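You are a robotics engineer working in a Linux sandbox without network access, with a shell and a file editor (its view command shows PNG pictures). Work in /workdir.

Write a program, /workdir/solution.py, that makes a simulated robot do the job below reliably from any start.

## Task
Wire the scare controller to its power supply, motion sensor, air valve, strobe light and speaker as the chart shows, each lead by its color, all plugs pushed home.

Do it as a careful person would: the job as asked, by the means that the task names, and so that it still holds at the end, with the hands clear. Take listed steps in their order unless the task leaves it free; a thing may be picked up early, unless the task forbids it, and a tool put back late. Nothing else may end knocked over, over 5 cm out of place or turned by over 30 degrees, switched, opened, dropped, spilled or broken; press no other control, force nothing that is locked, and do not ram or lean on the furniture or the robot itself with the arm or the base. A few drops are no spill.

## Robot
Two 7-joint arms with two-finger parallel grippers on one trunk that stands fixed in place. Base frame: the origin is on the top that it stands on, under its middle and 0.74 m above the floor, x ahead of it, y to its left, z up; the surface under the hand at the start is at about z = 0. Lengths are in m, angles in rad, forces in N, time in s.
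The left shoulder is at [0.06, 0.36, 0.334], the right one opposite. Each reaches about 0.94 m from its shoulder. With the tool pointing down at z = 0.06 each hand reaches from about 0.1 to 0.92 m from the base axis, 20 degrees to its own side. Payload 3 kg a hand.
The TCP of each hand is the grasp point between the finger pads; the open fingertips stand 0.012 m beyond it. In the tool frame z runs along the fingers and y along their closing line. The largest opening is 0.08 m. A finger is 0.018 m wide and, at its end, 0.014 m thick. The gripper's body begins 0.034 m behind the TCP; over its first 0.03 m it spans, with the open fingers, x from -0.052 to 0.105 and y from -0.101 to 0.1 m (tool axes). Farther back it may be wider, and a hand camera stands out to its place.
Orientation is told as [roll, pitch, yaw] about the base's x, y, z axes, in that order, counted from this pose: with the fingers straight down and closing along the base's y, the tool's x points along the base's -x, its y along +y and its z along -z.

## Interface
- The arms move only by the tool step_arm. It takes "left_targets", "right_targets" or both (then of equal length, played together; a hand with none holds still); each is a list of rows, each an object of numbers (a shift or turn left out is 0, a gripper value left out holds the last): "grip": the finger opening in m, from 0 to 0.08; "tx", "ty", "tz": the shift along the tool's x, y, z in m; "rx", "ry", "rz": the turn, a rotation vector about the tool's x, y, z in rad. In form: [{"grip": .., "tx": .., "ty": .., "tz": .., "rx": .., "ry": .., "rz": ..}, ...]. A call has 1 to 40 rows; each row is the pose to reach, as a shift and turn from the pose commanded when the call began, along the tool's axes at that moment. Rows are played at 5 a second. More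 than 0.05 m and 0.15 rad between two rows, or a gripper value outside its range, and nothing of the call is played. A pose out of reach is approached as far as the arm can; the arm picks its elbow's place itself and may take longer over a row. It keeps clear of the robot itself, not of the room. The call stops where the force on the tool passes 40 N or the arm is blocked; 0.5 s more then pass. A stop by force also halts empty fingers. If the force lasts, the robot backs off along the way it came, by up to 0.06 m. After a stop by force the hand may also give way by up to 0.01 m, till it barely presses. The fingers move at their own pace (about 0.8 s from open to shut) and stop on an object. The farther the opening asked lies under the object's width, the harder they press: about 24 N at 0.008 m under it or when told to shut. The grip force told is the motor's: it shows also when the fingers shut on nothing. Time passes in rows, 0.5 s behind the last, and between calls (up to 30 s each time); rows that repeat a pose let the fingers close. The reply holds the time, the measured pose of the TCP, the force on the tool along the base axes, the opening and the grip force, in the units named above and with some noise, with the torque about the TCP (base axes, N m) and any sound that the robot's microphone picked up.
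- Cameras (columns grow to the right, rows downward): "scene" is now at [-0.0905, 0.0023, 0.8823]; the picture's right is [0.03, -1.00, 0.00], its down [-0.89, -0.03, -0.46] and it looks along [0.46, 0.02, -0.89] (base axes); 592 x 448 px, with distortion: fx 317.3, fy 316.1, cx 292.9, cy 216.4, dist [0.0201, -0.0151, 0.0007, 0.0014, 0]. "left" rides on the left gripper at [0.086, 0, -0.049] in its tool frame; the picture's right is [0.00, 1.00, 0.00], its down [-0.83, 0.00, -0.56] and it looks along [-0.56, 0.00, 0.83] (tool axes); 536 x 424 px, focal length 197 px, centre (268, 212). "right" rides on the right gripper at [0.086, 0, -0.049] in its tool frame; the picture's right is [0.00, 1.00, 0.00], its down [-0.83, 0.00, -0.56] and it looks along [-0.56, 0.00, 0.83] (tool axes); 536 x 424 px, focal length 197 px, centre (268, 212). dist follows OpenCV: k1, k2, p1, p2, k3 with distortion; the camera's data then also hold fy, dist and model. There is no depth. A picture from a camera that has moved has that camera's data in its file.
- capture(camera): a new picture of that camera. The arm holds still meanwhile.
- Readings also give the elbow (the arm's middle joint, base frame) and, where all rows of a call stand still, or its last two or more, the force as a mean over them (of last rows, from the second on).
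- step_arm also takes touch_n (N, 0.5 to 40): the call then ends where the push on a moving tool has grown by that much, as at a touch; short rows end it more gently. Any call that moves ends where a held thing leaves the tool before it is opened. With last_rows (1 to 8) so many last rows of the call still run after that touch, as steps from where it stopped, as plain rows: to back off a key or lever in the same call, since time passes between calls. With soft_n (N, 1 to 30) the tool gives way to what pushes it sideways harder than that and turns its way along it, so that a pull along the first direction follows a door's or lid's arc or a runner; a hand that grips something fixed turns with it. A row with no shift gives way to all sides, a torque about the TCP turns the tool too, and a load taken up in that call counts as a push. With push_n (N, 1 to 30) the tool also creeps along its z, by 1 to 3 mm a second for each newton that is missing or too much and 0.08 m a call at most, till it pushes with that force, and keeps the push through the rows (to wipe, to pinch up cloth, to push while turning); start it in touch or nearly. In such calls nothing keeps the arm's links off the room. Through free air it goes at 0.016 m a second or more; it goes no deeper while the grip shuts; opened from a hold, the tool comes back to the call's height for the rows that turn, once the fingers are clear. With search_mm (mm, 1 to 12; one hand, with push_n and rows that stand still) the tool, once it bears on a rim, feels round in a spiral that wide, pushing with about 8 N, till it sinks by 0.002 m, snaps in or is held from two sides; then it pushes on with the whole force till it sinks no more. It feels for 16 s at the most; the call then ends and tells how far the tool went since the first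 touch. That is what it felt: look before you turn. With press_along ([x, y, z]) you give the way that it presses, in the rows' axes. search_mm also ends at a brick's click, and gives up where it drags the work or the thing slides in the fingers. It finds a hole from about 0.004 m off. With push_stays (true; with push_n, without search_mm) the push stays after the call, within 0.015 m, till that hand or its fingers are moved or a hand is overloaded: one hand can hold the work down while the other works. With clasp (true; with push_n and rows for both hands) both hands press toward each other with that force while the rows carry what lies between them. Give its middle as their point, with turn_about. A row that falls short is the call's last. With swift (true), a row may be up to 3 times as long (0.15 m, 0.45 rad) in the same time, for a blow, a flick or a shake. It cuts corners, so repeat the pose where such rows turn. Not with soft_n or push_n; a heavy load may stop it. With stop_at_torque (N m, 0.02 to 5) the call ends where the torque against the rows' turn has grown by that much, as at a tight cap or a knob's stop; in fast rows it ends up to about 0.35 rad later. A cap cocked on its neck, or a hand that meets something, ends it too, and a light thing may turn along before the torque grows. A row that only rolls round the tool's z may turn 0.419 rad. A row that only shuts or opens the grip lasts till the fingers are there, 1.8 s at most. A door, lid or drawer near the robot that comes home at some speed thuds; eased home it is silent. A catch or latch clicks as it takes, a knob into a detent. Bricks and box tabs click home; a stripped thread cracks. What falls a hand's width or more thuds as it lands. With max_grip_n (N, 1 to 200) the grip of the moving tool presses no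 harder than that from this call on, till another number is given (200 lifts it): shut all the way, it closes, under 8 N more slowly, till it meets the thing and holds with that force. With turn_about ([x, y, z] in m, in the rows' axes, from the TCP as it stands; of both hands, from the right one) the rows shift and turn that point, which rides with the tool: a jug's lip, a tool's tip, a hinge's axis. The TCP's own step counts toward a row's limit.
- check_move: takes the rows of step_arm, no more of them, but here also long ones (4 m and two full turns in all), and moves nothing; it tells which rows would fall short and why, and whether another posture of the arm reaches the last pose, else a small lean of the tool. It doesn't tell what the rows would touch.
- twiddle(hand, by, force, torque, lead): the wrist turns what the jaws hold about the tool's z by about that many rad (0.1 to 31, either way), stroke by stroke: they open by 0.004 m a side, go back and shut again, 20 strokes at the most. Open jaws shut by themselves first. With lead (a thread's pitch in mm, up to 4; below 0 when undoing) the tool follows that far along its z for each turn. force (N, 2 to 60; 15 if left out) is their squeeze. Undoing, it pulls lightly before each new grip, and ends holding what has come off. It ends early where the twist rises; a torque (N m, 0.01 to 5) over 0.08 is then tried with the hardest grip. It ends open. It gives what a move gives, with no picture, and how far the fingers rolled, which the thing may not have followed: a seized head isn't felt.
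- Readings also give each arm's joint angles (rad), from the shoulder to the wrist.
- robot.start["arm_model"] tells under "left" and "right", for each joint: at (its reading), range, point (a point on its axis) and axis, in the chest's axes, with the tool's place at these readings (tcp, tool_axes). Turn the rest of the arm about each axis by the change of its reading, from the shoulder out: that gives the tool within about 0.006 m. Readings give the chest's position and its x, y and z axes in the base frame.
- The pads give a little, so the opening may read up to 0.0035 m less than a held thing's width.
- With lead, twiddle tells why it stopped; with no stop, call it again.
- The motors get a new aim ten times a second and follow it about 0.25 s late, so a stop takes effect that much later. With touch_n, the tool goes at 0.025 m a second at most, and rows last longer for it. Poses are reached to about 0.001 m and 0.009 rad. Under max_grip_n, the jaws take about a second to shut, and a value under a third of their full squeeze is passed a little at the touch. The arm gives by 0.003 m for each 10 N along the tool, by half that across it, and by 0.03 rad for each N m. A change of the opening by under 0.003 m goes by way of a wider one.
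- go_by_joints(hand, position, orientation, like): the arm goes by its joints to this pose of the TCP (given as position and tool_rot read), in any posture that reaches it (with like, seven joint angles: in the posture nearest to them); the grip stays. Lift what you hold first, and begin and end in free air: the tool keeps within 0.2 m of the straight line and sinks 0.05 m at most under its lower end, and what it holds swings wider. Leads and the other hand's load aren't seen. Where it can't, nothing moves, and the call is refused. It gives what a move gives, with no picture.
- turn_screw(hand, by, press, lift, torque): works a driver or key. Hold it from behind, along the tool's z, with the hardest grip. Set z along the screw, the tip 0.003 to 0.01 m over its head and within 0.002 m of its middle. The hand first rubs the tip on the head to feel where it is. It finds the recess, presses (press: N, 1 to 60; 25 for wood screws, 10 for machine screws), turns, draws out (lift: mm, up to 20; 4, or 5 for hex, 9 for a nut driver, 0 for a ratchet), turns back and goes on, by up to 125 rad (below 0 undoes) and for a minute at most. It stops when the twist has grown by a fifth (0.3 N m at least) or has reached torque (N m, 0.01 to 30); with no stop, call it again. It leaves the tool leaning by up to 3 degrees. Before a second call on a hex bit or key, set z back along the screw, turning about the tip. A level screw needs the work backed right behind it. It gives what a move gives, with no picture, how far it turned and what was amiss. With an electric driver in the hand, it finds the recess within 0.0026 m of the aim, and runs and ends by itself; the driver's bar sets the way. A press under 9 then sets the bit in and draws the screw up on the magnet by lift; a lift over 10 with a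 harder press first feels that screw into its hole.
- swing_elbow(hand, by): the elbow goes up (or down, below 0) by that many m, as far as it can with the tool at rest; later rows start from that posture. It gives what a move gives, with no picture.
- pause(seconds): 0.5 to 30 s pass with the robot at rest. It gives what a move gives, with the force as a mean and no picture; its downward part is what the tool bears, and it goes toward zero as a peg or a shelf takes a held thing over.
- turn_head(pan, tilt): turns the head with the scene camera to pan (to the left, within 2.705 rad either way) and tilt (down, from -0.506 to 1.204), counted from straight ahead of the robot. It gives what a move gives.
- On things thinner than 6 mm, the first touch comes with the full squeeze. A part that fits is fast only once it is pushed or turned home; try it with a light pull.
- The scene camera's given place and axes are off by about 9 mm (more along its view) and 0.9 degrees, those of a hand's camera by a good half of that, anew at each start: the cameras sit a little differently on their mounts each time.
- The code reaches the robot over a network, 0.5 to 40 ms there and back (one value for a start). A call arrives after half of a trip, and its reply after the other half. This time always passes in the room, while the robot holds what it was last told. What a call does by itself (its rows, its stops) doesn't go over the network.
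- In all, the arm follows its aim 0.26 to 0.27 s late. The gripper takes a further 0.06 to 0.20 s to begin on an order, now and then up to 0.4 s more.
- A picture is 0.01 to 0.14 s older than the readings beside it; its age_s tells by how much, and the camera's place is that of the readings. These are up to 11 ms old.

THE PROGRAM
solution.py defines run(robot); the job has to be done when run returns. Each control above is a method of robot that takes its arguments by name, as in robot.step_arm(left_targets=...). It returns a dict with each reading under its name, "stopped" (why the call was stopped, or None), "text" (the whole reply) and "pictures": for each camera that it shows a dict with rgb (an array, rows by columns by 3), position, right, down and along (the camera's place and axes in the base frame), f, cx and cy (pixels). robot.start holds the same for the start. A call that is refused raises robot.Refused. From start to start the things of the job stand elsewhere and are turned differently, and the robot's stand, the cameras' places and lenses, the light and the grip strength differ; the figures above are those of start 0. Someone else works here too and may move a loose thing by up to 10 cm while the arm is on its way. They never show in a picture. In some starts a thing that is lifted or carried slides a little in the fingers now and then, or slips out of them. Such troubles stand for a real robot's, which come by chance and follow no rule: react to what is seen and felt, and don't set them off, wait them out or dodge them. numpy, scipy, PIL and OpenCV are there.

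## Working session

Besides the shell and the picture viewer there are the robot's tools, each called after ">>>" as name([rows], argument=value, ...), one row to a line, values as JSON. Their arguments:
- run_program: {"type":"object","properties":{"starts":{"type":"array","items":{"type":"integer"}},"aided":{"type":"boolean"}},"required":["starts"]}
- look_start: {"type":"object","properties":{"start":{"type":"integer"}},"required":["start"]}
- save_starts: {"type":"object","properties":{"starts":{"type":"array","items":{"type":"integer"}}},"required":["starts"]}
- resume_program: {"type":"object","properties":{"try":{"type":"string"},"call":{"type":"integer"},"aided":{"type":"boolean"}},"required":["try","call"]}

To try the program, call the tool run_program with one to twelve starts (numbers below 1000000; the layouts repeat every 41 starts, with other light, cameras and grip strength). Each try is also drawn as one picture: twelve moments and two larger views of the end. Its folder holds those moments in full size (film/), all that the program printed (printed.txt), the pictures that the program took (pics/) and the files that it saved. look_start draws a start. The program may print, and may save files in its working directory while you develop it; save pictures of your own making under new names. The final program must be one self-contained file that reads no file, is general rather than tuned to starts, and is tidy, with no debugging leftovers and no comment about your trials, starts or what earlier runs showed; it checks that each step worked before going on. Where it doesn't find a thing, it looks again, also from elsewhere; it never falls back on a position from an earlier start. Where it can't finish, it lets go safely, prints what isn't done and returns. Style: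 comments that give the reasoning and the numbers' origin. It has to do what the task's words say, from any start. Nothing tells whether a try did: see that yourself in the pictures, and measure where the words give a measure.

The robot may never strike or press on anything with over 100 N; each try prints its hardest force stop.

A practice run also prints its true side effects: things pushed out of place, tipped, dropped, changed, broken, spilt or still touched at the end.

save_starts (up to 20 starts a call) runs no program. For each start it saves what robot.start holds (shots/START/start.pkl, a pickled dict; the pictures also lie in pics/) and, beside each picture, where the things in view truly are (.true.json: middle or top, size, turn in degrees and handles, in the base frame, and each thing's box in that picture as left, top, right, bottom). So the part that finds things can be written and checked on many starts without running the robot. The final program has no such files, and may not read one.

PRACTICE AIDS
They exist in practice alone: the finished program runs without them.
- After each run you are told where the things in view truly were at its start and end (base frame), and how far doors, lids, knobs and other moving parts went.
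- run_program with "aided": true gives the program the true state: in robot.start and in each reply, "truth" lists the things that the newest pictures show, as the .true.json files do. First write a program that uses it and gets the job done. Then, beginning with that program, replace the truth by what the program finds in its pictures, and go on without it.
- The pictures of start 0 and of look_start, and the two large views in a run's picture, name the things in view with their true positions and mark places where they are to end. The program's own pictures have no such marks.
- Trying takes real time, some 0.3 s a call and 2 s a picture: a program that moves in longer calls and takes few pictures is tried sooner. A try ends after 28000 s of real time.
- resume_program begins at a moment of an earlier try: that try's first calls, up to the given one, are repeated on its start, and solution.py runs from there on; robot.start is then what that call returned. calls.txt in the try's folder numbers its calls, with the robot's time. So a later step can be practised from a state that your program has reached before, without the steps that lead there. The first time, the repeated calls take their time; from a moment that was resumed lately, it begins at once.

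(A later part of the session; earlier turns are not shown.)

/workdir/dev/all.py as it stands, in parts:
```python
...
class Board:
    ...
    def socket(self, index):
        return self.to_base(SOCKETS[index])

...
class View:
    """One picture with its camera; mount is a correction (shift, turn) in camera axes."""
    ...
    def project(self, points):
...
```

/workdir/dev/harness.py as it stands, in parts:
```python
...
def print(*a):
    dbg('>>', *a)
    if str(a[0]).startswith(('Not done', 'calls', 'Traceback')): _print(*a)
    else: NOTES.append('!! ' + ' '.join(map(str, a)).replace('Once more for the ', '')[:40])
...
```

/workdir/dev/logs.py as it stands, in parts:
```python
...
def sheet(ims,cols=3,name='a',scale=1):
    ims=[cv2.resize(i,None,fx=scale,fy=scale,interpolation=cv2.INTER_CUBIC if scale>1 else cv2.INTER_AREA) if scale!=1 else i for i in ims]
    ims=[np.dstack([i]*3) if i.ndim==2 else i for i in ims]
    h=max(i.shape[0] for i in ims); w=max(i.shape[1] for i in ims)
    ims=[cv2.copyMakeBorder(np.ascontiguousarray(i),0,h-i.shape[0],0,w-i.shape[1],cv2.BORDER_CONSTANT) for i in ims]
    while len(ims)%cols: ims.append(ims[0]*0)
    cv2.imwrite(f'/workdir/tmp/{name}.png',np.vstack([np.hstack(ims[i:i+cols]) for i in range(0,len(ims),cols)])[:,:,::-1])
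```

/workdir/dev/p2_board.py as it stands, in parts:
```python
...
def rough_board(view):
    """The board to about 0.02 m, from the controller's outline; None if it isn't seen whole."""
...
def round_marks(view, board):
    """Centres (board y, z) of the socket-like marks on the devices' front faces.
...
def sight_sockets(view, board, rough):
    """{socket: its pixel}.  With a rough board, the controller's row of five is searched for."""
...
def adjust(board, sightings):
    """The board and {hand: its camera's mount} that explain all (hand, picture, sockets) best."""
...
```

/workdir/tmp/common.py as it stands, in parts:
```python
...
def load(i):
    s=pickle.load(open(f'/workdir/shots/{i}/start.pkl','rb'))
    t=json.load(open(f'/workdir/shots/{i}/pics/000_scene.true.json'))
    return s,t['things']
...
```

>>> run_program(starts=[40,83,84,86,87,88,89,90,91,92,93,94], aided=false)

```text
start 40: the program ran to its end; ended at 872 s after 512 calls; force stops 0; side effects: none; picture: runs/022_start40/film.png
truly, at the start (base frame, m): yellow lead middle [0.386, 0.03, 0.004]; yellow plug middle [0.393, 0.264, 0.007], turned -15.0 degrees; yellow plug middle [0.429, -0.202, 0.007], turned -173.0 degrees; black lead middle [0.213, -0.065, 0.003]; black plug middle [0.237, 0.172, 0.007], turned -5.0 degrees; black plug middle [0.188, -0.301, 0.007], turned 174.0 degrees; green lead middle [0.276, 0.06, 0.004]; green plug middle [0.304, 0.329, 0.007], turned -2.0 degrees; green plug middle [0.29, -0.209, 0.007], turned -157.0 degrees; blue lead middle [0.41, -0.029, 0.006]; blue plug middle [0.412, 0.2, 0.008], turned -55.0 degrees; blue plug middle [0.398, -0.263, 0.007], turned -173.0 degrees; red lead middle [0.287, -0.08, 0.004]; red plug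 middle [0.314, 0.154, 0.007], turned -4.0 degrees; red plug middle [0.27, -0.315, 0.007], turned -5.0 degrees; short spider leg middle [0.443, 0.457, 0.055], turned 0.0 degrees
truly, at the end (base frame, m): yellow lead middle [0.341, 0.114, 0.018]; yellow plug middle [0.438, 0.215, 0.042], turned -84.0 degrees; yellow plug middle [0.438, 0.133, 0.042], turned 92.0 degrees; black lead middle [0.321, 0.202, 0.019]; black plug middle [0.436, 0.315, 0.042], turned -83.0 degrees; black plug middle [0.436, 0.089, 0.042], turned -99.0 degrees; green lead middle [0.332, -0.136, 0.016]; green plug middle [0.438, 0.045, 0.042], turned 83.0 degrees; green plug middle [0.438, -0.325, 0.042], turned -95.0 degrees; blue lead middle [0.34, -0.073, 0.016]; blue plug middle [0.436, 0.001, 0.042], turned -91.0 degrees; blue plug middle [0.436, -0.218, 0.042], turned -90.0 degrees; red lead middle [0.325, -0.094, 0.019]; red plug middle [0.436, -0.043, 0.042], turned 90.0 degrees; red plug middle [0.436, -0.125, 0.042], turned 90.0 degrees
All ten plugs sit where the chart shows them, and each was pressed home.

start 83: the program ran to its end; ended at 898 s after 503 calls; force stops 0; side effects: none; picture: runs/022_start83/film.png
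truly, at the start (base frame, m): yellow lead middle [0.345, 0.088, 0.004]; yellow plug middle [0.327, 0.326, 0.007], turned 3.0 degrees; yellow plug middle [0.365, -0.151, 0.007], turned -180.0 degrees; black lead middle [0.225, -0.068, 0.004]; black plug middle [0.351, 0.12, 0.007], turned -47.0 degrees; black plug middle [0.18, -0.296, 0.007], turned 174.0 degrees; green lead middle [0.228, 0.125, 0.003]; green plug middle [0.267, -0.147, 0.007], turned -172.0 degrees; blue lead middle [0.381, -0.111, 0.003]; blue plug middle [0.395, 0.126, 0.007], turned 176.0 degrees; blue plug middle [0.366, -0.348, 0.007], turned -3.0 degrees; red lead middle [0.345, -0.029, 0.003]; red plug middle [0.372, 0.207, 0.007], turned 0.0 degrees; red plug middle [0.318, -0.264, 0.007], turned -7.0 degrees; wiring chart middle [0.677, 0.109, 0.133], turned -94.0 degrees; short spider leg middle [0.443, 0.457, 0.055], turned 0.0 degrees
truly, at the end (base frame, m): yellow lead middle [0.355, 0.108, 0.021]; yellow plug middle [0.438, 0.215, 0.042], turned -14.0 degrees; yellow plug middle [0.438, 0.133, 0.042], turned -91.0 degrees; black lead middle [0.322, 0.2, 0.017]; black plug middle [0.436, 0.315, 0.042], turned -31.0 degrees; black plug middle [0.436, 0.089, 0.042], turned -105.0 degrees; green lead middle [0.329, -0.141, 0.018]; green plug middle [0.438, 0.045, 0.042], turned -26.0 degrees; green plug middle [0.438, -0.325, 0.042], turned -122.0 degrees; blue lead middle [0.333, -0.077, 0.018]; blue plug middle [0.436, 0.001, 0.042], turned 63.0 degrees; blue plug middle [0.436, -0.218, 0.042], turned -171.0 degrees; red lead middle [0.344, -0.058, 0.018]; red plug middle [0.436, -0.043, 0.042], turned -55.0 degrees; red plug middle [0.436, -0.125, 0.042], turned 134.0 degrees
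All ten plugs sit where the chart shows them, and each was pressed home.

start 84: the program ran to its end; ended at 874 s after 489 calls; force stops 0; side effects: none; picture: runs/022_start84/film.png
truly, at the start (base frame, m): yellow lead middle [0.343, 0.059, 0.003]; yellow plug middle [0.327, 0.297, 0.007], turned 12.0 degrees; yellow plug middle [0.352, -0.181, 0.007], turned 4.0 degrees; black lead middle [0.27, -0.158, 0.003]; black plug middle [0.212, 0.073, 0.007], turned -155.0 degrees; black plug middle [0.326, -0.389, 0.007], turned -166.0 degrees; green lead middle [0.231, 0.004, 0.003]; green plug middle [0.197, 0.276, 0.007], turned 7.0 degrees; green plug middle [0.263, -0.269, 0.007], turned -173.0 degrees; blue lead middle [0.386, -0.035, 0.003]; blue plug middle [0.39, 0.202, 0.007], turned 179.0 degrees; blue plug middle [0.382, -0.273, 0.007], turned -1.0 degrees; red lead middle [0.315, -0.011, 0.003]; red plug middle [0.31, 0.226, 0.007], turned -175.0 degrees; red plug middle [0.309, -0.249, 0.007], turned -1.0 degrees; wiring chart middle [0.667, -0.064, 0.133], turned -89.0 degrees
truly, at the end (base frame, m): yellow lead middle [0.347, 0.12, 0.019]; yellow plug middle [0.438, 0.215, 0.042], turned -72.0 degrees; yellow plug middle [0.438, 0.133, 0.042], turned 107.0 degrees; black lead middle [0.346, 0.159, 0.024]; black plug middle [0.436, 0.315, 0.042], turned -73.0 degrees; black plug middle [0.436, 0.089, 0.042], turned 116.0 degrees; green lead middle [0.329, -0.14, 0.018]; green plug middle [0.438, 0.045, 0.042], turned 22.0 degrees; green plug middle [0.438, -0.325, 0.042], turned -97.0 degrees; blue lead middle [0.337, -0.074, 0.017]; blue plug middle [0.436, 0.001, 0.042], turned -81.0 degrees; blue plug middle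 [0.436, -0.218, 0.042], turned -94.0 degrees; red lead middle [0.335, -0.036, 0.021]; red plug middle [0.436, -0.043, 0.042], turned -59.0 degrees; red plug middle [0.436, -0.125, 0.042], turned 79.0 degrees
All ten plugs sit where the chart shows them, and each was pressed home.

start 86: the program ran to its end; ended at 818 s after 462 calls; force stops 0; side effects: none; picture: runs/022_start86/film.png
truly, at the start (base frame, m): yellow lead middle [0.352, 0.103, 0.003]; yellow plug middle [0.354, 0.343, 0.007], turned -5.0 degrees; yellow plug middle [0.361, -0.137, 0.007], turned 6.0 degrees; black lead middle [0.287, -0.07, 0.004]; black plug middle [0.231, 0.161, 0.007], turned 6.0 degrees; black plug middle [0.347, -0.299, 0.007], turned -170.0 degrees; green lead middle [0.297, 0.161, 0.003]; green plug middle [0.346, 0.431, 0.007], turned -18.0 degrees; green plug middle [0.25, -0.107, 0.007], turned 179.0 degrees; blue lead middle [0.412, -0.059, 0.003]; blue plug middle [0.392, 0.178, 0.007], turned -176.0 degrees; blue plug middle [0.43, -0.296, 0.007], turned 5.0 degrees; red lead middle [0.304, 0.017, 0.005]; red plug middle [0.296, 0.254, 0.008], turned -63.0 degrees; red plug middle [0.296, -0.22, 0.007], turned -179.0 degrees; wiring chart middle [0.68, 0.055, 0.133], turned -91.0 degrees
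truly, at the end (base frame, m): yellow lead middle [0.36, 0.162, 0.02]; yellow plug middle [0.438, 0.265, 0.042], turned 27.0 degrees; yellow plug middle [0.438, 0.183, 0.042], turned -96.0 degrees; black lead middle [0.356, 0.201, 0.023]; black plug middle [0.436, 0.365, 0.041], turned 50.0 degrees; black plug middle [0.436, 0.139, 0.042], turned -115.0 degrees; green lead middle [0.34, -0.068, 0.019]; green plug middle [0.438, 0.095, 0.042], turned -68.0 degrees; green plug middle [0.438, -0.275, 0.042], turned -133.0 degrees; blue lead middle [0.331, -0.038, 0.015]; blue plug middle [0.436, 0.051, 0.042], turned -88.0 degrees; blue plug middle [0.436, -0.168, 0.042], turned 121.0 degrees; red lead middle [0.345, 0.008, 0.023]; red plug middle [0.436, 0.007, 0.042], turned -90.0 degrees; red plug middle [0.436, -0.075, 0.042], turned -90.0 degrees
All ten plugs sit where the chart shows them, and each was pressed home.

start 87: the program ran to its end; ended at 1199 s after 708 calls; force stops 2, the hardest at 61 N; side effects: none; picture: runs/022_start87/film.png
truly, at the start (base frame, m): yellow lead middle [0.431, 0.147, 0.003]; yellow plug middle [0.431, 0.387, 0.007], turned 0.0 degrees; yellow plug middle [0.431, -0.093, 0.007], turned 179.0 degrees; black lead middle [0.196, -0.094, 0.003]; black plug middle [0.154, 0.14, 0.007], turned 10.0 degrees; black plug middle [0.236, -0.328, 0.007], turned -170.0 degrees; green lead middle [0.304, 0.052, 0.003]; green plug middle [0.33, 0.326, 0.007], turned -6.0 degrees; green plug middle [0.275, -0.221, 0.007], turned 174.0 degrees; blue lead middle [0.378, -0.15, 0.003]; blue plug middle [0.396, 0.087, 0.007], turned 175.0 degrees; blue plug middle [0.353, -0.386, 0.007], turned -9.0 degrees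; red lead middle [0.415, -0.001, 0.003]; red plug middle [0.409, 0.237, 0.007], turned 0.0 degrees; red plug middle [0.419, -0.238, 0.007], turned 0.0 degrees; wiring chart middle [0.685, 0.033, 0.133], turned -91.0 degrees
truly, at the end (base frame, m): yellow lead middle [0.326, 0.127, 0.025]; yellow plug middle [0.438, 0.215, 0.042], turned -77.0 degrees; yellow plug middle [0.438, 0.133, 0.042], turned 121.0 degrees; black lead middle [0.321, 0.2, 0.021]; black plug middle [0.436, 0.315, 0.042], turned 86.0 degrees; black plug middle [0.436, 0.089, 0.042], turned -134.0 degrees; green lead middle [0.329, -0.14, 0.02]; green plug middle [0.438, 0.045, 0.042], turned -58.0 degrees; green plug middle [0.438, -0.325, 0.042], turned 113.0 degrees; blue lead middle [0.322, -0.103, 0.016]; blue plug middle [0.436, 0.001, 0.042], turned 31.0 degrees; blue plug middle [0.436, -0.218, 0.042], turned -143.0 degrees; red lead middle [0.312, -0.093, 0.018]; red plug middle [0.436, -0.043, 0.042], turned 50.0 degrees; red plug middle [0.436, -0.125, 0.042], turned 115.0 degrees
Once more for the red lead: it snagged on something
All ten plugs sit where the chart shows them, and each was pressed home.

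start 88: the program ran to its end; ended at 1122 s after 619 calls; force stops 0; side effects: none; picture: runs/022_start88/film.png
truly, at the start (base frame, m): yellow lead middle [0.394, 0.039, 0.003]; yellow plug middle [0.428, 0.276, 0.007], turned 176.0 degrees; yellow plug middle [0.364, -0.199, 0.007], turned -3.0 degrees; black lead middle [0.208, -0.009, 0.003]; black plug middle [0.184, 0.227, 0.007], turned 6.0 degrees; black plug middle [0.23, -0.246, 0.007], turned -175.0 degrees; green lead middle [0.303, 0.112, 0.003]; green plug middle [0.342, 0.385, 0.007], turned -8.0 degrees; green plug middle [0.262, -0.16, 0.007], turned 171.0 degrees; blue lead middle [0.391, -0.036, 0.004]; blue plug middle [0.395, 0.201, 0.007], turned -2.0 degrees; blue plug middle [0.382, -0.273, 0.007], turned 178.0 degrees; red lead middle [0.346, -0.162, 0.003]; red plug middle [0.311, 0.073, 0.007], turned 9.0 degrees; red plug middle [0.38, -0.398, 0.007], turned 9.0 degrees; wiring chart middle [0.673, 0.031, 0.133], turned -91.0 degrees
truly, at the end (base frame, m): yellow lead middle [0.377, 0.114, 0.015]; yellow plug middle [0.438, 0.215, 0.042], turned -43.0 degrees; yellow plug middle [0.438, 0.133, 0.042], turned -91.0 degrees; black lead middle [0.322, 0.2, 0.018]; black plug middle [0.436, 0.315, 0.042], turned -58.0 degrees; black plug middle [0.436, 0.089, 0.042], turned -93.0 degrees; green lead middle [0.35, -0.136, 0.023]; green plug middle [0.438, 0.045, 0.042], turned -90.0 degrees; green plug middle [0.438, -0.325, 0.042], turned 88.0 degrees; blue lead middle [0.377, -0.063, 0.015]; blue plug middle [0.436, 0.001, 0.042], turned -98.0 degrees; blue plug middle [0.436, -0.218, 0.042], turned -140.0 degrees; red lead middle [0.311, -0.078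, 0.02]; red plug middle [0.436, -0.043, 0.042], turned -90.0 degrees; red plug middle [0.436, -0.125, 0.042], turned -174.0 degrees
Once more for the green lead: it snagged on something
Once more for the black lead: the arm can't make that move
All ten plugs sit where the chart shows them, and each was pressed home.

start 89: the program ran to its end; ended at 930 s after 521 calls; force stops 0; side effects: none; picture: runs/022_start89/film.png
truly, at the start (base frame, m): yellow lead middle [0.372, 0.002, 0.003]; yellow plug middle [0.393, 0.241, 0.007], turned 174.0 degrees; yellow plug middle [0.349, -0.237, 0.007], turned -5.0 degrees; black lead middle [0.241, -0.093, 0.003]; black plug middle [0.23, 0.145, 0.007], turned 3.0 degrees; black plug middle [0.251, -0.33, 0.007], turned -178.0 degrees; green lead middle [0.28, 0.077, 0.003]; green plug middle [0.296, 0.351, 0.007], turned -3.0 degrees; green plug middle [0.263, -0.197, 0.007], turned 176.0 degrees; blue lead middle [0.382, -0.117, 0.003]; blue plug middle [0.397, 0.12, 0.007], turned 176.0 degrees; blue plug middle [0.366, -0.355, 0.007], turned -4.0 degrees; red lead middle [0.296, -0.133, 0.003]; red plug middle [0.301, 0.104, 0.007], turned -6.0 degrees; red plug middle [0.304, -0.371, 0.007], turned 3.0 degrees; wiring chart middle [0.677, 0.048, 0.133], turned -89.0 degrees
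truly, at the end (base frame, m): yellow lead middle [0.357, 0.112, 0.021]; yellow plug middle [0.438, 0.215, 0.042], turned -32.0 degrees; yellow plug middle [0.438, 0.133, 0.042], turned -73.0 degrees; black lead middle [0.322, 0.2, 0.018]; black plug middle [0.436, 0.315, 0.042], turned 80.0 degrees; black plug middle [0.436, 0.089, 0.042], turned -102.0 degrees; green lead middle [0.333, -0.136, 0.031]; green plug middle [0.438, 0.045, 0.042], turned 76.0 degrees; green plug middle [0.438, -0.325, 0.042], turned 89.0 degrees; blue lead middle [0.331, -0.082, 0.019]; blue plug middle [0.436, 0.001, 0.042], turned 35.0 degrees; blue plug middle [0.436, -0.218, 0.042], turned 102.0 degrees; red lead middle [0.323, -0.122, 0.026]; red plug middle [0.436, -0.043, 0.042], turned -90.0 degrees; red plug middle [0.436, -0.125, 0.042], turned 1.0 degrees
All ten plugs sit where the chart shows them, and each was pressed home.

start 90: the program ran to its end; ended at 1054 s after 583 calls; force stops 0; side effects: none; picture: runs/022_start90/film.png
truly, at the start (base frame, m): yellow lead middle [0.376, 0.028, 0.003]; yellow plug middle [0.408, 0.266, 0.007], turned 172.0 degrees; yellow plug middle [0.344, -0.21, 0.007], turned -8.0 degrees; black lead middle [0.223, -0.112, 0.003]; black plug middle [0.186, 0.123, 0.007], turned 9.0 degrees; black plug middle [0.258, -0.347, 0.007], turned -172.0 degrees; green lead middle [0.275, 0.034, 0.003]; green plug middle [0.3, 0.304, 0.007], turned -179.0 degrees; green plug middle [0.273, -0.232, 0.007], turned -159.0 degrees; blue lead middle [0.378, -0.063, 0.003]; blue plug middle [0.414, 0.171, 0.007], turned 171.0 degrees; blue plug middle [0.341, -0.298, 0.007], turned -9.0 degrees; red lead middle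 [0.302, -0.082, 0.003]; red plug middle [0.283, 0.153, 0.008], turned -104.0 degrees; red plug middle [0.298, -0.319, 0.007], turned -179.0 degrees; wiring chart middle [0.682, -0.037, 0.133], turned -91.0 degrees
truly, at the end (base frame, m): yellow lead middle [0.365, 0.103, 0.016]; yellow plug middle [0.438, 0.215, 0.042], turned -8.0 degrees; yellow plug middle [0.438, 0.133, 0.042], turned -170.0 degrees; black lead middle [0.321, 0.201, 0.019]; black plug middle [0.436, 0.315, 0.042], turned -53.0 degrees; black plug middle [0.436, 0.089, 0.042], turned -121.0 degrees; green lead middle [0.346, -0.12, 0.014]; green plug middle [0.438, 0.045, 0.042], turned -83.0 degrees; green plug middle [0.438, -0.325, 0.042], turned 92.0 degrees; blue lead middle [0.389, -0.066, 0.017]; blue plug middle [0.436, 0.001, 0.042], turned -91.0 degrees; blue plug middle [0.435, -0.218, 0.041], turned 171.0 degrees; red lead middle [0.359, -0.057, 0.021]; red plug middle [0.436, -0.043, 0.043], turned 176.0 degrees; red plug middle [0.436, -0.125, 0.042], turned 8.0 degrees
All ten plugs sit where the chart shows them, and each was pressed home.

start 91: the program ran to its end; ended at 1017 s after 581 calls; force stops 0; side effects: none; picture: runs/022_start91/film.png
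truly, at the start (base frame, m): yellow lead middle [0.325, -0.048, 0.004]; yellow plug middle [0.324, 0.191, 0.007], turned -2.0 degrees; yellow plug middle [0.318, -0.287, 0.007], turned 173.0 degrees; black lead middle [0.228, -0.108, 0.003]; black plug middle [0.24, 0.13, 0.007], turned -3.0 degrees; black plug middle [0.215, -0.345, 0.007], turned 177.0 degrees; green lead middle [0.302, 0.01, 0.003]; green plug middle [0.312, 0.284, 0.007], turned -2.0 degrees; green plug middle [0.289, -0.265, 0.007], turned 178.0 degrees; blue lead middle [0.385, -0.054, 0.003]; blue plug middle [0.412, 0.182, 0.007], turned 173.0 degrees; blue plug middle [0.357, -0.29, 0.007], turned -6.0 degrees; red lead middle [0.331, -0.154, 0.004]; red plug middle [0.29, 0.08, 0.007], turned -1.0 degrees; red plug middle [0.356, -0.39, 0.007], turned 7.0 degrees; wiring chart middle [0.671, -0.09, 0.133], turned -92.0 degrees
truly, at the end (base frame, m): yellow lead middle [0.322, 0.15, 0.017]; yellow plug middle [0.438, 0.165, 0.042], turned -67.0 degrees; yellow plug middle [0.438, 0.083, 0.042], turned 140.0 degrees; black lead middle [0.321, 0.151, 0.021]; black plug middle [0.436, 0.265, 0.042], turned -89.0 degrees; black plug middle [0.436, 0.039, 0.042], turned -98.0 degrees; green lead middle [0.329, -0.189, 0.019]; green plug middle [0.438, -0.005, 0.042], turned -82.0 degrees; green plug middle [0.438, -0.375, 0.042], turned 94.0 degrees; blue lead middle [0.324, -0.142, 0.018]; blue plug middle [0.436, -0.049, 0.042], turned -77.0 degrees; blue plug middle [0.436, -0.268, 0.042], turned -177.0 degrees; red lead middle [0.312, -0.133, 0.018]; red plug middle [0.436, -0.093, 0.042], turned -79.0 degrees; red plug middle [0.436, -0.175, 0.042], turned -93.0 degrees
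Once more for the yellow lead: it snagged on something
All ten plugs sit where the chart shows them, and each was pressed home.

start 92: the program ran to its end; ended at 1328 s after 720 calls; force stops 0; side effects: none; picture: runs/022_start92/film.png
truly, at the start (base frame, m): yellow lead middle [0.355, 0.191, 0.003]; yellow plug middle [0.346, 0.431, 0.007], turned -178.0 degrees; yellow plug middle [0.364, -0.049, 0.007], turned 2.0 degrees; black lead middle [0.251, 0.08, 0.003]; black plug middle [0.299, 0.309, 0.007], turned -21.0 degrees; black plug middle [0.221, -0.151, 0.007], turned -173.0 degrees; green lead middle [0.305, 0.148, 0.003]; green plug middle [0.265, 0.42, 0.007], turned 8.0 degrees; green plug middle [0.342, -0.125, 0.007], turned -172.0 degrees; blue lead middle [0.393, -0.039, 0.003]; blue plug middle [0.401, 0.199, 0.007], turned 178.0 degrees; blue plug middle [0.384, -0.276, 0.007], turned -2.0 degrees; red lead middle [0.269, -0.018, 0.004]; red plug middle [0.232, 0.217, 0.007], turned 6.0 degrees; red plug middle [0.299, -0.253, 0.007], turned -172.0 degrees; wiring chart middle [0.676, 0.039, 0.133], turned -91.0 degrees
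truly, at the end (base frame, m): yellow lead middle [0.387, 0.167, 0.025]; yellow plug middle [0.438, 0.265, 0.042], turned -30.0 degrees; yellow plug middle [0.438, 0.183, 0.042], turned 90.0 degrees; black lead middle [0.357, 0.206, 0.018]; black plug middle [0.436, 0.365, 0.042], turned 58.0 degrees; black plug middle [0.436, 0.139, 0.042], turned -81.0 degrees; green lead middle [0.341, -0.068, 0.022]; green plug middle [0.438, 0.095, 0.042], turned 75.0 degrees; green plug middle [0.438, -0.275, 0.042], turned -90.0 degrees; blue lead middle [0.35, -0.015, 0.018]; blue plug middle [0.436, 0.051, 0.042], turned 83.0 degrees; blue plug middle [0.436, -0.168, 0.042], turned 129.0 degrees; red lead middle [0.35, 0.006, 0.022]; red plug middle [0.436, 0.007, 0.042], turned 103.0 degrees; red plug middle [0.436, -0.075, 0.042], turned 90.0 degrees
Once more for the yellow lead: the plug did not go in
Once more for the yellow lead: it snagged on something
Once more for the yellow lead: the plug has tipped too far in the fingers
All ten plugs sit where the chart shows them, and each was pressed home.

start 93: the program ran to its end; ended at 987 s after 551 calls; force stops 0; side effects: none; picture: runs/022_start93/film.png
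truly, at the start (base frame, m): yellow lead middle [0.332, 0.08, 0.003]; yellow plug middle [0.299, 0.318, 0.007], turned -173.0 degrees; yellow plug middle [0.364, -0.158, 0.007], turned 8.0 degrees; black lead middle [0.255, -0.169, 0.004]; black plug middle [0.155, 0.043, 0.007], turned 36.0 degrees; black plug middle [0.314, -0.398, 0.007], turned -168.0 degrees; green lead middle [0.223, 0.077, 0.003]; green plug middle [0.192, 0.35, 0.007], turned 6.0 degrees; green plug middle [0.252, -0.196, 0.007], turned -171.0 degrees; blue lead middle [0.383, -0.044, 0.003]; blue plug middle [0.387, 0.194, 0.007], turned 179.0 degrees; blue plug middle [0.377, -0.281, 0.007], turned -1.0 degrees; red lead middle [0.401, -0.194, 0.003]; red plug middle [0.418, 0.043, 0.007], turned -4.0 degrees; red plug middle [0.383, -0.431, 0.007], turned -4.0 degrees; wiring chart middle [0.683, -0.054, 0.133], turned -90.0 degrees
truly, at the end (base frame, m): yellow lead middle [0.365, 0.102, 0.02]; yellow plug middle [0.438, 0.215, 0.042], turned -73.0 degrees; yellow plug middle [0.438, 0.133, 0.042], turned 89.0 degrees; black lead middle [0.336, 0.17, 0.016]; black plug middle [0.435, 0.315, 0.041], turned -28.0 degrees; black plug middle [0.436, 0.089, 0.042], turned -90.0 degrees; green lead middle [0.329, -0.141, 0.019]; green plug middle [0.438, 0.045, 0.042], turned 82.0 degrees; green plug middle [0.438, -0.325, 0.042], turned -101.0 degrees; blue lead middle [0.324, -0.102, 0.014]; blue plug middle [0.436, 0.001, 0.042], turned -70.0 degrees; blue plug middle [0.436, -0.218, 0.042], turned 142.0 degrees; red lead middle [0.324, -0.046, 0.019]; red plug middle [0.436, -0.043, 0.042], turned -79.0 degrees; red plug middle [0.436, -0.125, 0.042], turned -131.0 degrees
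Once more for the yellow lead: it snagged on something
All ten plugs sit where the chart shows them, and each was pressed home.

start 94: the program ran to its end; ended at 27 s after 18 calls; force stops 0; side effects: none; picture: runs/022_start94/film.png
truly, at the start (base frame, m): yellow lead middle [0.392, -0.018, 0.003]; yellow plug middle [0.41, 0.221, 0.007], turned -1.0 degrees; yellow plug middle [0.37, -0.257, 0.007], turned -4.0 degrees; black lead middle [0.25, -0.188, 0.003]; black plug middle [0.226, 0.048, 0.007], turned 6.0 degrees; black plug middle [0.272, -0.425, 0.007], turned -175.0 degrees; green lead middle [0.368, 0.074, 0.003]; green plug middle [0.407, 0.346, 0.007], turned -8.0 degrees; green plug middle [0.326, -0.198, 0.007], turned 171.0 degrees; blue lead middle [0.411, -0.102, 0.003]; blue plug middle [0.425, 0.135, 0.007], turned 179.0 degrees; blue plug middle [0.398, -0.34, 0.007], turned 2.0 degrees; red lead middle [0.316, -0.039, 0.003]; red plug middle [0.319, 0.199, 0.007], turned -1.0 degrees; red plug middle [0.312, -0.276, 0.007], turned 0.0 degrees; wiring chart middle [0.677, -0.107, 0.133], turned -90.0 degrees
truly, at the end (base frame, m): yellow lead middle [0.392, -0.018, 0.003]; yellow plug middle [0.41, 0.221, 0.007], turned -1.0 degrees; yellow plug middle [0.37, -0.257, 0.007], turned -4.0 degrees; black lead middle [0.25, -0.188, 0.003]; black plug middle [0.226, 0.048, 0.007], turned 6.0 degrees; black plug middle [0.272, -0.425, 0.007], turned -175.0 degrees; green lead middle [0.368, 0.074, 0.003]; green plug middle [0.407, 0.346, 0.007], turned -8.0 degrees; green plug middle [0.326, -0.198, 0.007], turned 171.0 degrees; blue lead middle [0.411, -0.102, 0.003]; blue plug middle [0.425, 0.135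, 0.007], turned 179.0 degrees; blue plug middle [0.398, -0.34, 0.007], turned 2.0 degrees; red lead middle [0.316, -0.039, 0.003]; red plug middle [0.319, 0.199, 0.007], turned -1.0 degrees; red plug middle [0.312, -0.276, 0.007], turned 0.0 degrees
Stopped: too few sockets were seen to measure the board
Not done: the black plug for socket 1 from the left is not plugged in.
Not done: the yellow plug for socket 2 from the left is not plugged in.
Not done: the yellow plug for socket 3 from the left is not plugged in.
Not done: the black plug for socket 4 from the left is not plugged in.
Not done: the green plug for socket 5 from the left is not plugged in.
Not done: the blue plug for socket 6 from the left is not plugged in.
Not done: the red plug for socket 7 from the left is not plugged in.
Not done: the red plug for socket 8 from the left is not plugged in.
Not done: the blue plug for socket 9 from the left is not plugged in.
Not done: the green plug for socket 10 from the left is not plugged in.
```

```bash
cd /workdir/runs; ls 022_start94 022_start94/pics; cat 022_start94/calls.txt | cut -c1-200 | head -30; tail -5 022_start93/calls.txt | cut -c1-300; cat /workdir/dev/seat.py /workdir/dev/logs.py
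```

```text
022_start94:
calls.txt
film
film.png
pics
printed.txt
solution.py

022_start94/pics:
000_left.json
000_left.png
000_right.json
000_right.png
000_scene.json
000_scene.png
006_left.json
006_left.png
008_left.json
008_left.png
011_left.json
011_left.png
013_left.json
013_left.png
016_left.json
016_left.png
018_left.json
018_left.png
1 2.2 s go_by_joints
2 3.8 s go_by_joints
3 6.3 s go_by_joints
4 8.1 s step_arm
5 8.1 s capture
6 10.2 s step_arm
7 10.2 s capture
8 12.8 s step_arm
9 12.8 s capture
10 15.8 s step_arm
11 15.8 s capture
12 18.8 s step_arm
13 18.8 s capture
14 21.8 s step_arm
15 21.8 s capture
16 23.4 s step_arm
17 25.1 s go_by_joints
18 26.8 s go_by_joints
547 981.6 s step_arm
548 981.6 s capture
549 984.4 s step_arm
550 984.4 s capture
551 986.6 s go_by_joints
# when do plugs sit in sockets, by truth
from logs import *
import sys,re
SY=np.array([0.270, 0.170, 0.088, 0.044, 0.0, -0.044, -0.088, -0.170, -0.263, -0.370])
COL={0:'black',3:'black',1:'yellow',2:'yellow',4:'green',9:'green',5:'blue',8:'blue',6:'red',7:'red'}
for run in sys.argv[1:]:
    L=pickle.load(open(f'/workdir/runs/{run}/log.pkl','rb')); txt=open(f'/workdir/runs/{run}/log.txt').read().split('\n')
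    by=float([l for l in txt if l.startswith('sockets')][-1].split('] [')[1].split()[1])
    state={}; print(run,by); step=''
    for l in txt:
        if l.startswith('== step'): step=l
        m=re.search(r'picture (\d+)',l)
        if not m: continue
        e=L[int(m.group(1))][2]
        for t in e['truth'] or []:
            if t['name'].endswith('plug'):
                c=t['centre']
                for s in range(10):
                    if COL[s]==t['name'].split()[0]:
                        x=c[0]-0.002*(COL[s] in('yellow','green'))
                        if abs(c[1]-by-SY[s])<0.006 and abs(c[2]-0.042)<0.006 and x>0.42:
                            g=round((0.436-x)*1000)
                            if s in state and abs(state[s]-g)>1 or s not in state and g>1: print('   socket',s,'gap',g,'pic',m.group(1),'t',e['reading']['clock'],step)
                            state[s]=g
        for s in list(state):
            T=[t for t in e['truth'] or [] if t['name']==COL[s]+' plug']
            if len(T)==2 and not any(abs(t['centre'][1]-by-SY[s])<0.006 and abs(t['centre'][2]-0.042)<0.006 and t['centre'][0]>0.42 for t in T):
                print('   socket',s,'OUT pic',m.group(1),'t',e['reading']['clock'],step); del state[s]
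import pickle,cv2,numpy as np
np.set_printoptions(suppress=True,precision=4,linewidth=200)
def load_log(run):
    L=pickle.load(open(f'/workdir/runs/{run}/log.pkl','rb'))
    for e in L:
        if e[0]=='capture': e[2]['picture']['rgb']=cv2.imdecode(e[2]['picture']['rgb'],1)
    return [e[2] for e in L]
def sheet(ims,cols=3,name='a',scale=1):
    ims=[cv2.resize(i,None,fx=scale,fy=scale,interpolation=cv2.INTER_CUBIC if scale>1 else cv2.INTER_AREA) if scale!=1 else i for i in ims]
    ims=[np.dstack([i]*3) if i.ndim==2 else i for i in ims]
    h=max(i.shape[0] for i in ims); w=max(i.shape[1] for i in ims)
    ims=[cv2.copyMakeBorder(np.ascontiguousarray(i),0,h-i.shape[0],0,w-i.shape[1],cv2.BORDER_CONSTANT) for i in ims]
    while len(ims)%cols: ims.append(ims[0]*0)
    cv2.imwrite(f'/workdir/tmp/{name}.png',np.vstack([np.hstack(ims[i:i+cols]) for i in range(0,len(ims),cols)])[:,:,::-1])
```

```bash
cd /workdir/dev; cat > t48.py <<'E'
from lib import *
import json,glob
def pic(f):
    j=json.load(open(f[:-4]+'.json')); p={k:(np.array(v) if isinstance(v,list) else v) for k,v in j.items()}
    p['rgb']=cv2.imread(f)[:,:,::-1].copy(); return p
if __name__=='__main__':
    d='/workdir/runs/022_start94/pics/'
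    print(json.load(open(d+'008_left.json')))
    B=rough_board(View(pic(d+'000_scene.png'))); print(B.origin,B.yaw)
    S=[]; M=np.zeros(6); ims=[]
    for k,n in enumerate(('008','011','013','016','018')):
        p=pic(d+n+'_left.png'); v=View(p,M); s=sight_sockets(v,B,k==0); print(n,list(s),round_marks(v,B).round(3).tolist())
        im=p['rgb'].copy()
        for q in v.project(B.socket(range(10))): cv2.circle(im,np.int32(q.round()).tolist(),2,(0,255,0),-1)
        ims.append(im)
        if len(s)>=3:
            S.append(('left',p,s)); B,m=adjust(B,S); M=m['left']; print(B.origin,B.yaw,M*1000)
    sheet(ims+[pic(d+'000_scene.png')['rgb']],3)
E
python3 t48.py
```

```text
{'position': [0.3462, 0.0398, 0.1834], 'right': [-0.0058, 1.0, -0.0012], 'down': [0.6994, 0.005, 0.7148], 'along': [0.7148, 0.0033, -0.6994], 'f': 197.1, 'cx': 268.0, 'cy': 212.0, 'age_s': 0.019}
[0.4889 0.0421 0.    ] 0.008419337353934856
008 [2, 3, 4, 5, 6] [[-0.24, 0.0], [-0.125, 0.0], [-0.064, 0.0], [-0.004, 0.0], [0.055, 0.0], [0.112, 0.0], [0.229, 0.029], [-0.096, 0.078], [-0.05, 0.078], [-0.004, 0.078], [0.086, 0.079], [0.041, 0.079]]
[0.4816 0.0388 0.    ] -0.007707921288431847 [  0.0186 -29.2343  25.5542   6.109    4.9733   5.078 ]
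011 [3, 4] [[0.264, 0.008], [0.339, 0.039], [-0.004, 0.046], [0.036, 0.047], [-0.077, 0.074]]
013 [2, 3, 4] [[0.047, 0.038], [0.094, 0.038], [0.0, 0.038]]
[0.4542 0.039  0.    ] -0.02481355125066325 [  2.0988 -31.0477   4.838  106.9717  -4.3046  21.3067]
016 [] [[0.063, 0.045], [-0.147, 0.046]]
018 [] [[-0.061, 0.045]]
```

View /workdir/tmp/a.png

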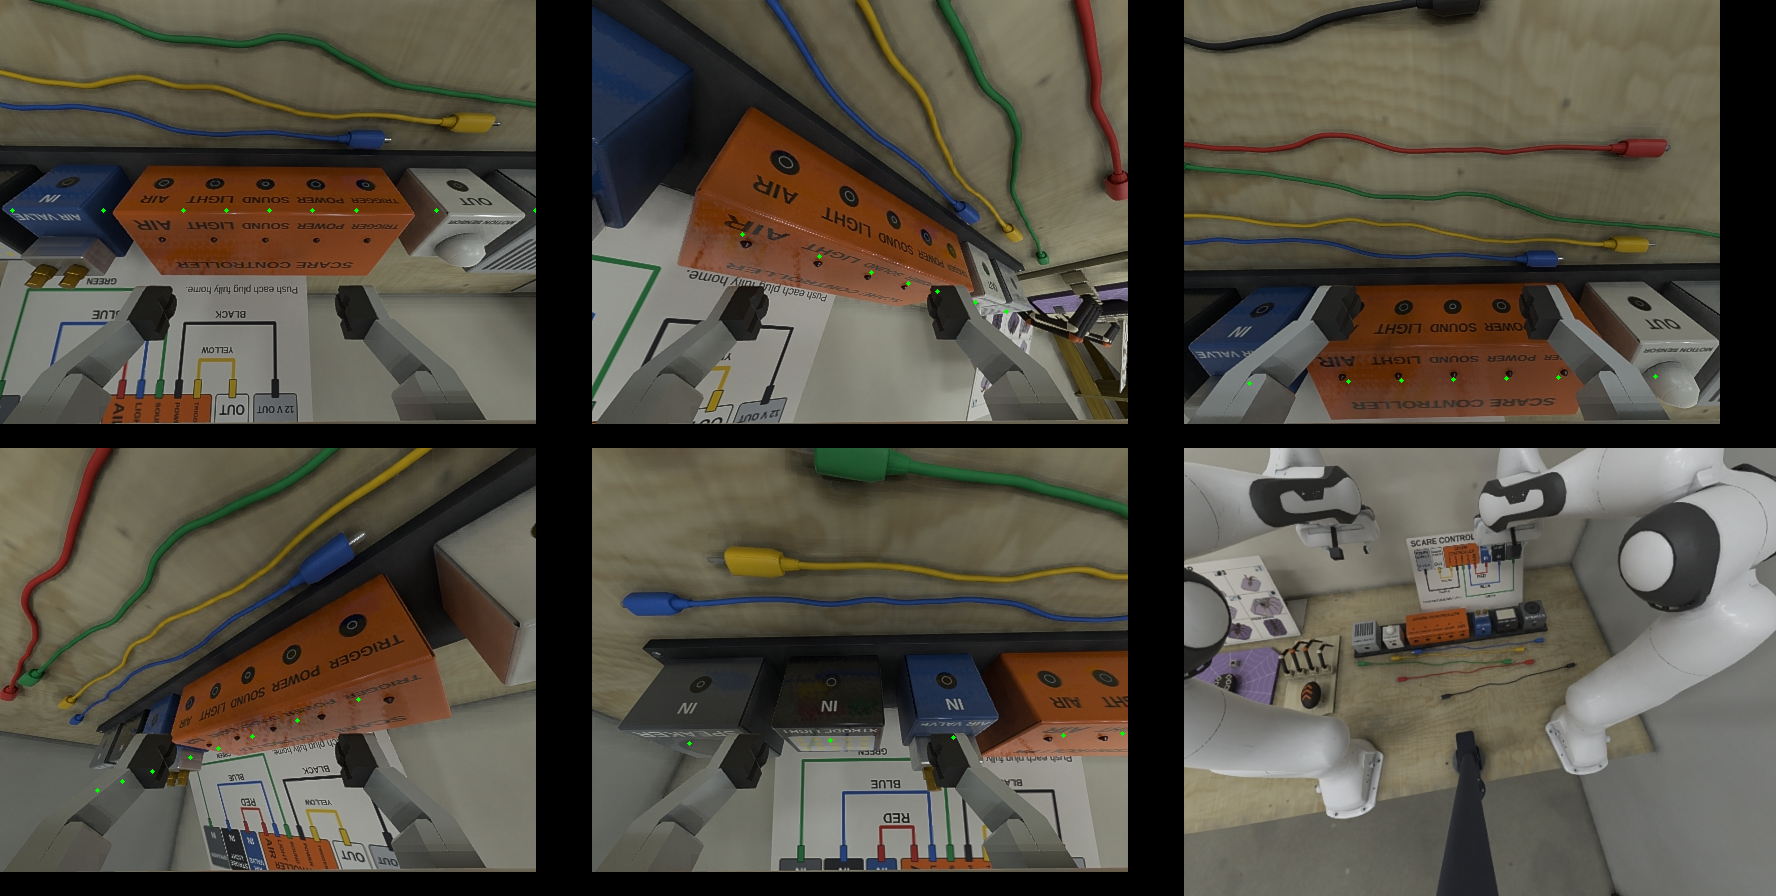

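```bash
cd /workdir/dev; ls; cat build.sh; cat p2_board.py
```

```text
all.py
build.sh
e1.py
e2.py
e3.py
e4.py
ed.py
harness.py
lib.py
logs.py
old10
old4
old5
old6
old7
old8
old9
p1_geom.py
p2_board.py
p3_leads.py
p4_bench.py
p5_hand.py
p6_plan.py
p7_job.py
seat.py
show.py
t1.py
t10.py
t11.py
t12.py
t13.py
t14.py
t15.py
t16.py
t17.py
t18.py
t19.py
t2.py
t20.py
t21.py
t22.py
t23.py
t24.py
t25.py
t26.py
t27.py
t28.py
t29.py
t3.py
t30.py
t31.py
t32.py
t33.py
t34.py
t35.py
t36.py
t37.py
t38.py
t39.py
t4.py
t40.py
t41.py
t42.py
t43.py
t44.py
t45.py
t46.py
t47.py
t48.py
t5.py
t6.py
t7.py
t8.py
t9.py
t_board.py
x_collect.py
x_reach.py
cd /workdir/dev
cat p1_geom.py p2_board.py p3_leads.py p4_bench.py p5_hand.py p6_plan.py p7_job.py > all.py
if [ "$1" = final ]; then grep -v -E '^\s*(dbg|note)\(|# dbg\(' all.py > ../solution.py; else cat all.py harness.py > ../solution.py; fi
python3 -m py_compile ../solution.py


# ---------------------------------------------------------------- finding the board
def is_orange(rgb):
    """The controller's paint, by colour ratios so that brightness doesn't matter."""
    red, green, blue = np.moveaxis(rgb.astype(np.float32) + 4, -1, 0)
    return (red > 1.65 * green) & (red < 4.0 * green) & (blue < 0.64 * green)


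def rough_board(view):
    """The board to about 0.02 m, from the controller's outline; None if it isn't seen whole."""
    mask = is_orange(view.rgb).astype(np.uint8)
    for operation in (cv2.MORPH_CLOSE, cv2.MORPH_OPEN):      # lettering out, thin things out
        mask = cv2.morphologyEx(mask, operation, np.ones((5, 5)))
    count, labels, stats, centres = cv2.connectedComponentsWithStats(mask)
    if count < 2:
        return None
    largest = 1 + np.argmax(stats[1:, cv2.CC_STAT_AREA])
    mask = (labels == largest).astype(np.float32)

    def mismatch(place):
        drawn = np.zeros(mask.shape, np.uint8)
        corners = view.project(Board(*place).to_base(box_corners(CONTROLLER)))
        cv2.fillConvexPoly(drawn, cv2.convexHull(np.round(corners * 16).astype(np.int32)), 255,
                           cv2.LINE_AA, 4)
        return np.abs(drawn / 255 - mask).sum() / mask.sum()

    middle = view.on_level(centres[largest], np.mean(CONTROLLER[2]))
    guess = np.array([middle[0] - np.mean(CONTROLLER[0]), middle[1], 0.0])
    simplex = np.vstack([guess, guess + np.diag([0.01, 0.01, 0.05])])
    best = minimize(mismatch, guess, method="Nelder-Mead",
                    options=dict(initial_simplex=simplex, xatol=3e-4, fatol=1e-3))
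    return Board(*best.x) if best.fun < 0.3 else None


def round_marks(view, board):
    """Centres (board y, z) of the socket-like marks on the devices' front faces.

    A socket is a dark disc with a metal ring.  The faces are drawn flat, and a place counts
    where the grey values within 11 mm depend on little else than the distance from it.
    """
    cell = 0.0005
    z, y = np.meshgrid(np.arange(0.0, 0.085, cell), np.arange(-0.44, 0.34, cell), indexing="ij")
    points = board.to_base(np.stack([0 * y, y, z], axis=-1))
    face = view.sample(view.rgb.astype(np.float32).mean(axis=2), points)
    seen = view.sample(np.ones(view.rgb.shape[:2], np.float32), points)
    radius = np.hypot(*np.mgrid[-22:23, -22:23])
    whole = (radius <= 22).astype(np.float32)
    mean = cv2.filter2D(face, -1, whole / whole.sum())
    spread = cv2.filter2D(face * face, -1, whole / whole.sum()) - mean ** 2
    explained = np.zeros_like(face)
    for inner in np.arange(0, 22, 1.375):
        ring = ((radius >= inner) & (radius < inner + 1.375)).astype(np.float32)
        explained += (cv2.filter2D(face, -1, ring / ring.sum()) - mean) ** 2 * ring.sum()
    score = explained / whole.sum() / (spread + 4.0)         # 4: the variance of the grain
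    score[cv2.erode(seen, whole.astype(np.uint8)) < 1] = 0
    marks = []
    for row, column in np.argwhere((score > 0.5) & (score == cv2.dilate(score, np.ones((21, 21))))):
        near = np.s_[max(row - 2, 0):row + 3, max(column - 2, 0):column + 3]
        weight = np.maximum(score[near] - 0.85 * score[row, column], 0)
        marks.append([np.average(y[near], weights=weight), np.average(z[near], weights=weight)])
    return np.array(marks).reshape(-1, 2)


def sight_sockets(view, board, rough):
    """{socket: its pixel}.  With a rough board, the controller's row of five is searched for."""
    marks = round_marks(view, board)
    found = {}
    if rough:
        for first, last in itertools.permutations(marks, 2):
            if 0.13 < first[0] - last[0] < 0.23 and abs(first[1] - last[1]) < 0.015:
                gaps = np.linalg.norm(np.linspace(first, last, 5)[:, None] - marks, axis=2)
                if gaps.min(axis=1).max() < 0.003 and abs(first[0] + last[0]) < 0.08:
                    found = dict(zip(range(2, 7), marks[gaps.argmin(axis=1)]))
    elif len(marks):
        for socket, y in enumerate(SOCKET_Y):
            gaps = np.linalg.norm(marks - [y, SOCKET_Z], axis=1)
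            if gaps.min() < 0.012:
                found[socket] = marks[gaps.argmin()]
    return {socket: view.project(board.to_base([0.0, *mark])) for socket, mark in found.items()}


def adjust(board, sightings):
    """The board and {hand: its camera's mount} that explain all (hand, picture, sockets) best."""
    def misses(values):
        fitted, mounts = Board(*values[:3]), dict(zip(HANDS, values[3:].reshape(2, 6)))
        return np.concatenate([
            (View(picture, mounts[hand]).project(fitted.socket(list(sockets)))
             - list(sockets.values())).ravel() for hand, picture, sockets in sightings])

    # Pixels are good to about 0.4; a mount is off by some 6 mm and half a degree.
    spread = np.tile([0.006] * 3 + [0.01] * 3, 2)
    start = np.r_[board.origin[:2], board.yaw, np.zeros(12)]
    best = least_squares(lambda values: np.r_[misses(values) / 0.4, values[3:] / spread], start,
                         loss="soft_l1", f_scale=2.0, x_scale=0.01).x
    return Board(*best[:3]), dict(zip(HANDS, best[3:].reshape(2, 6)))
```

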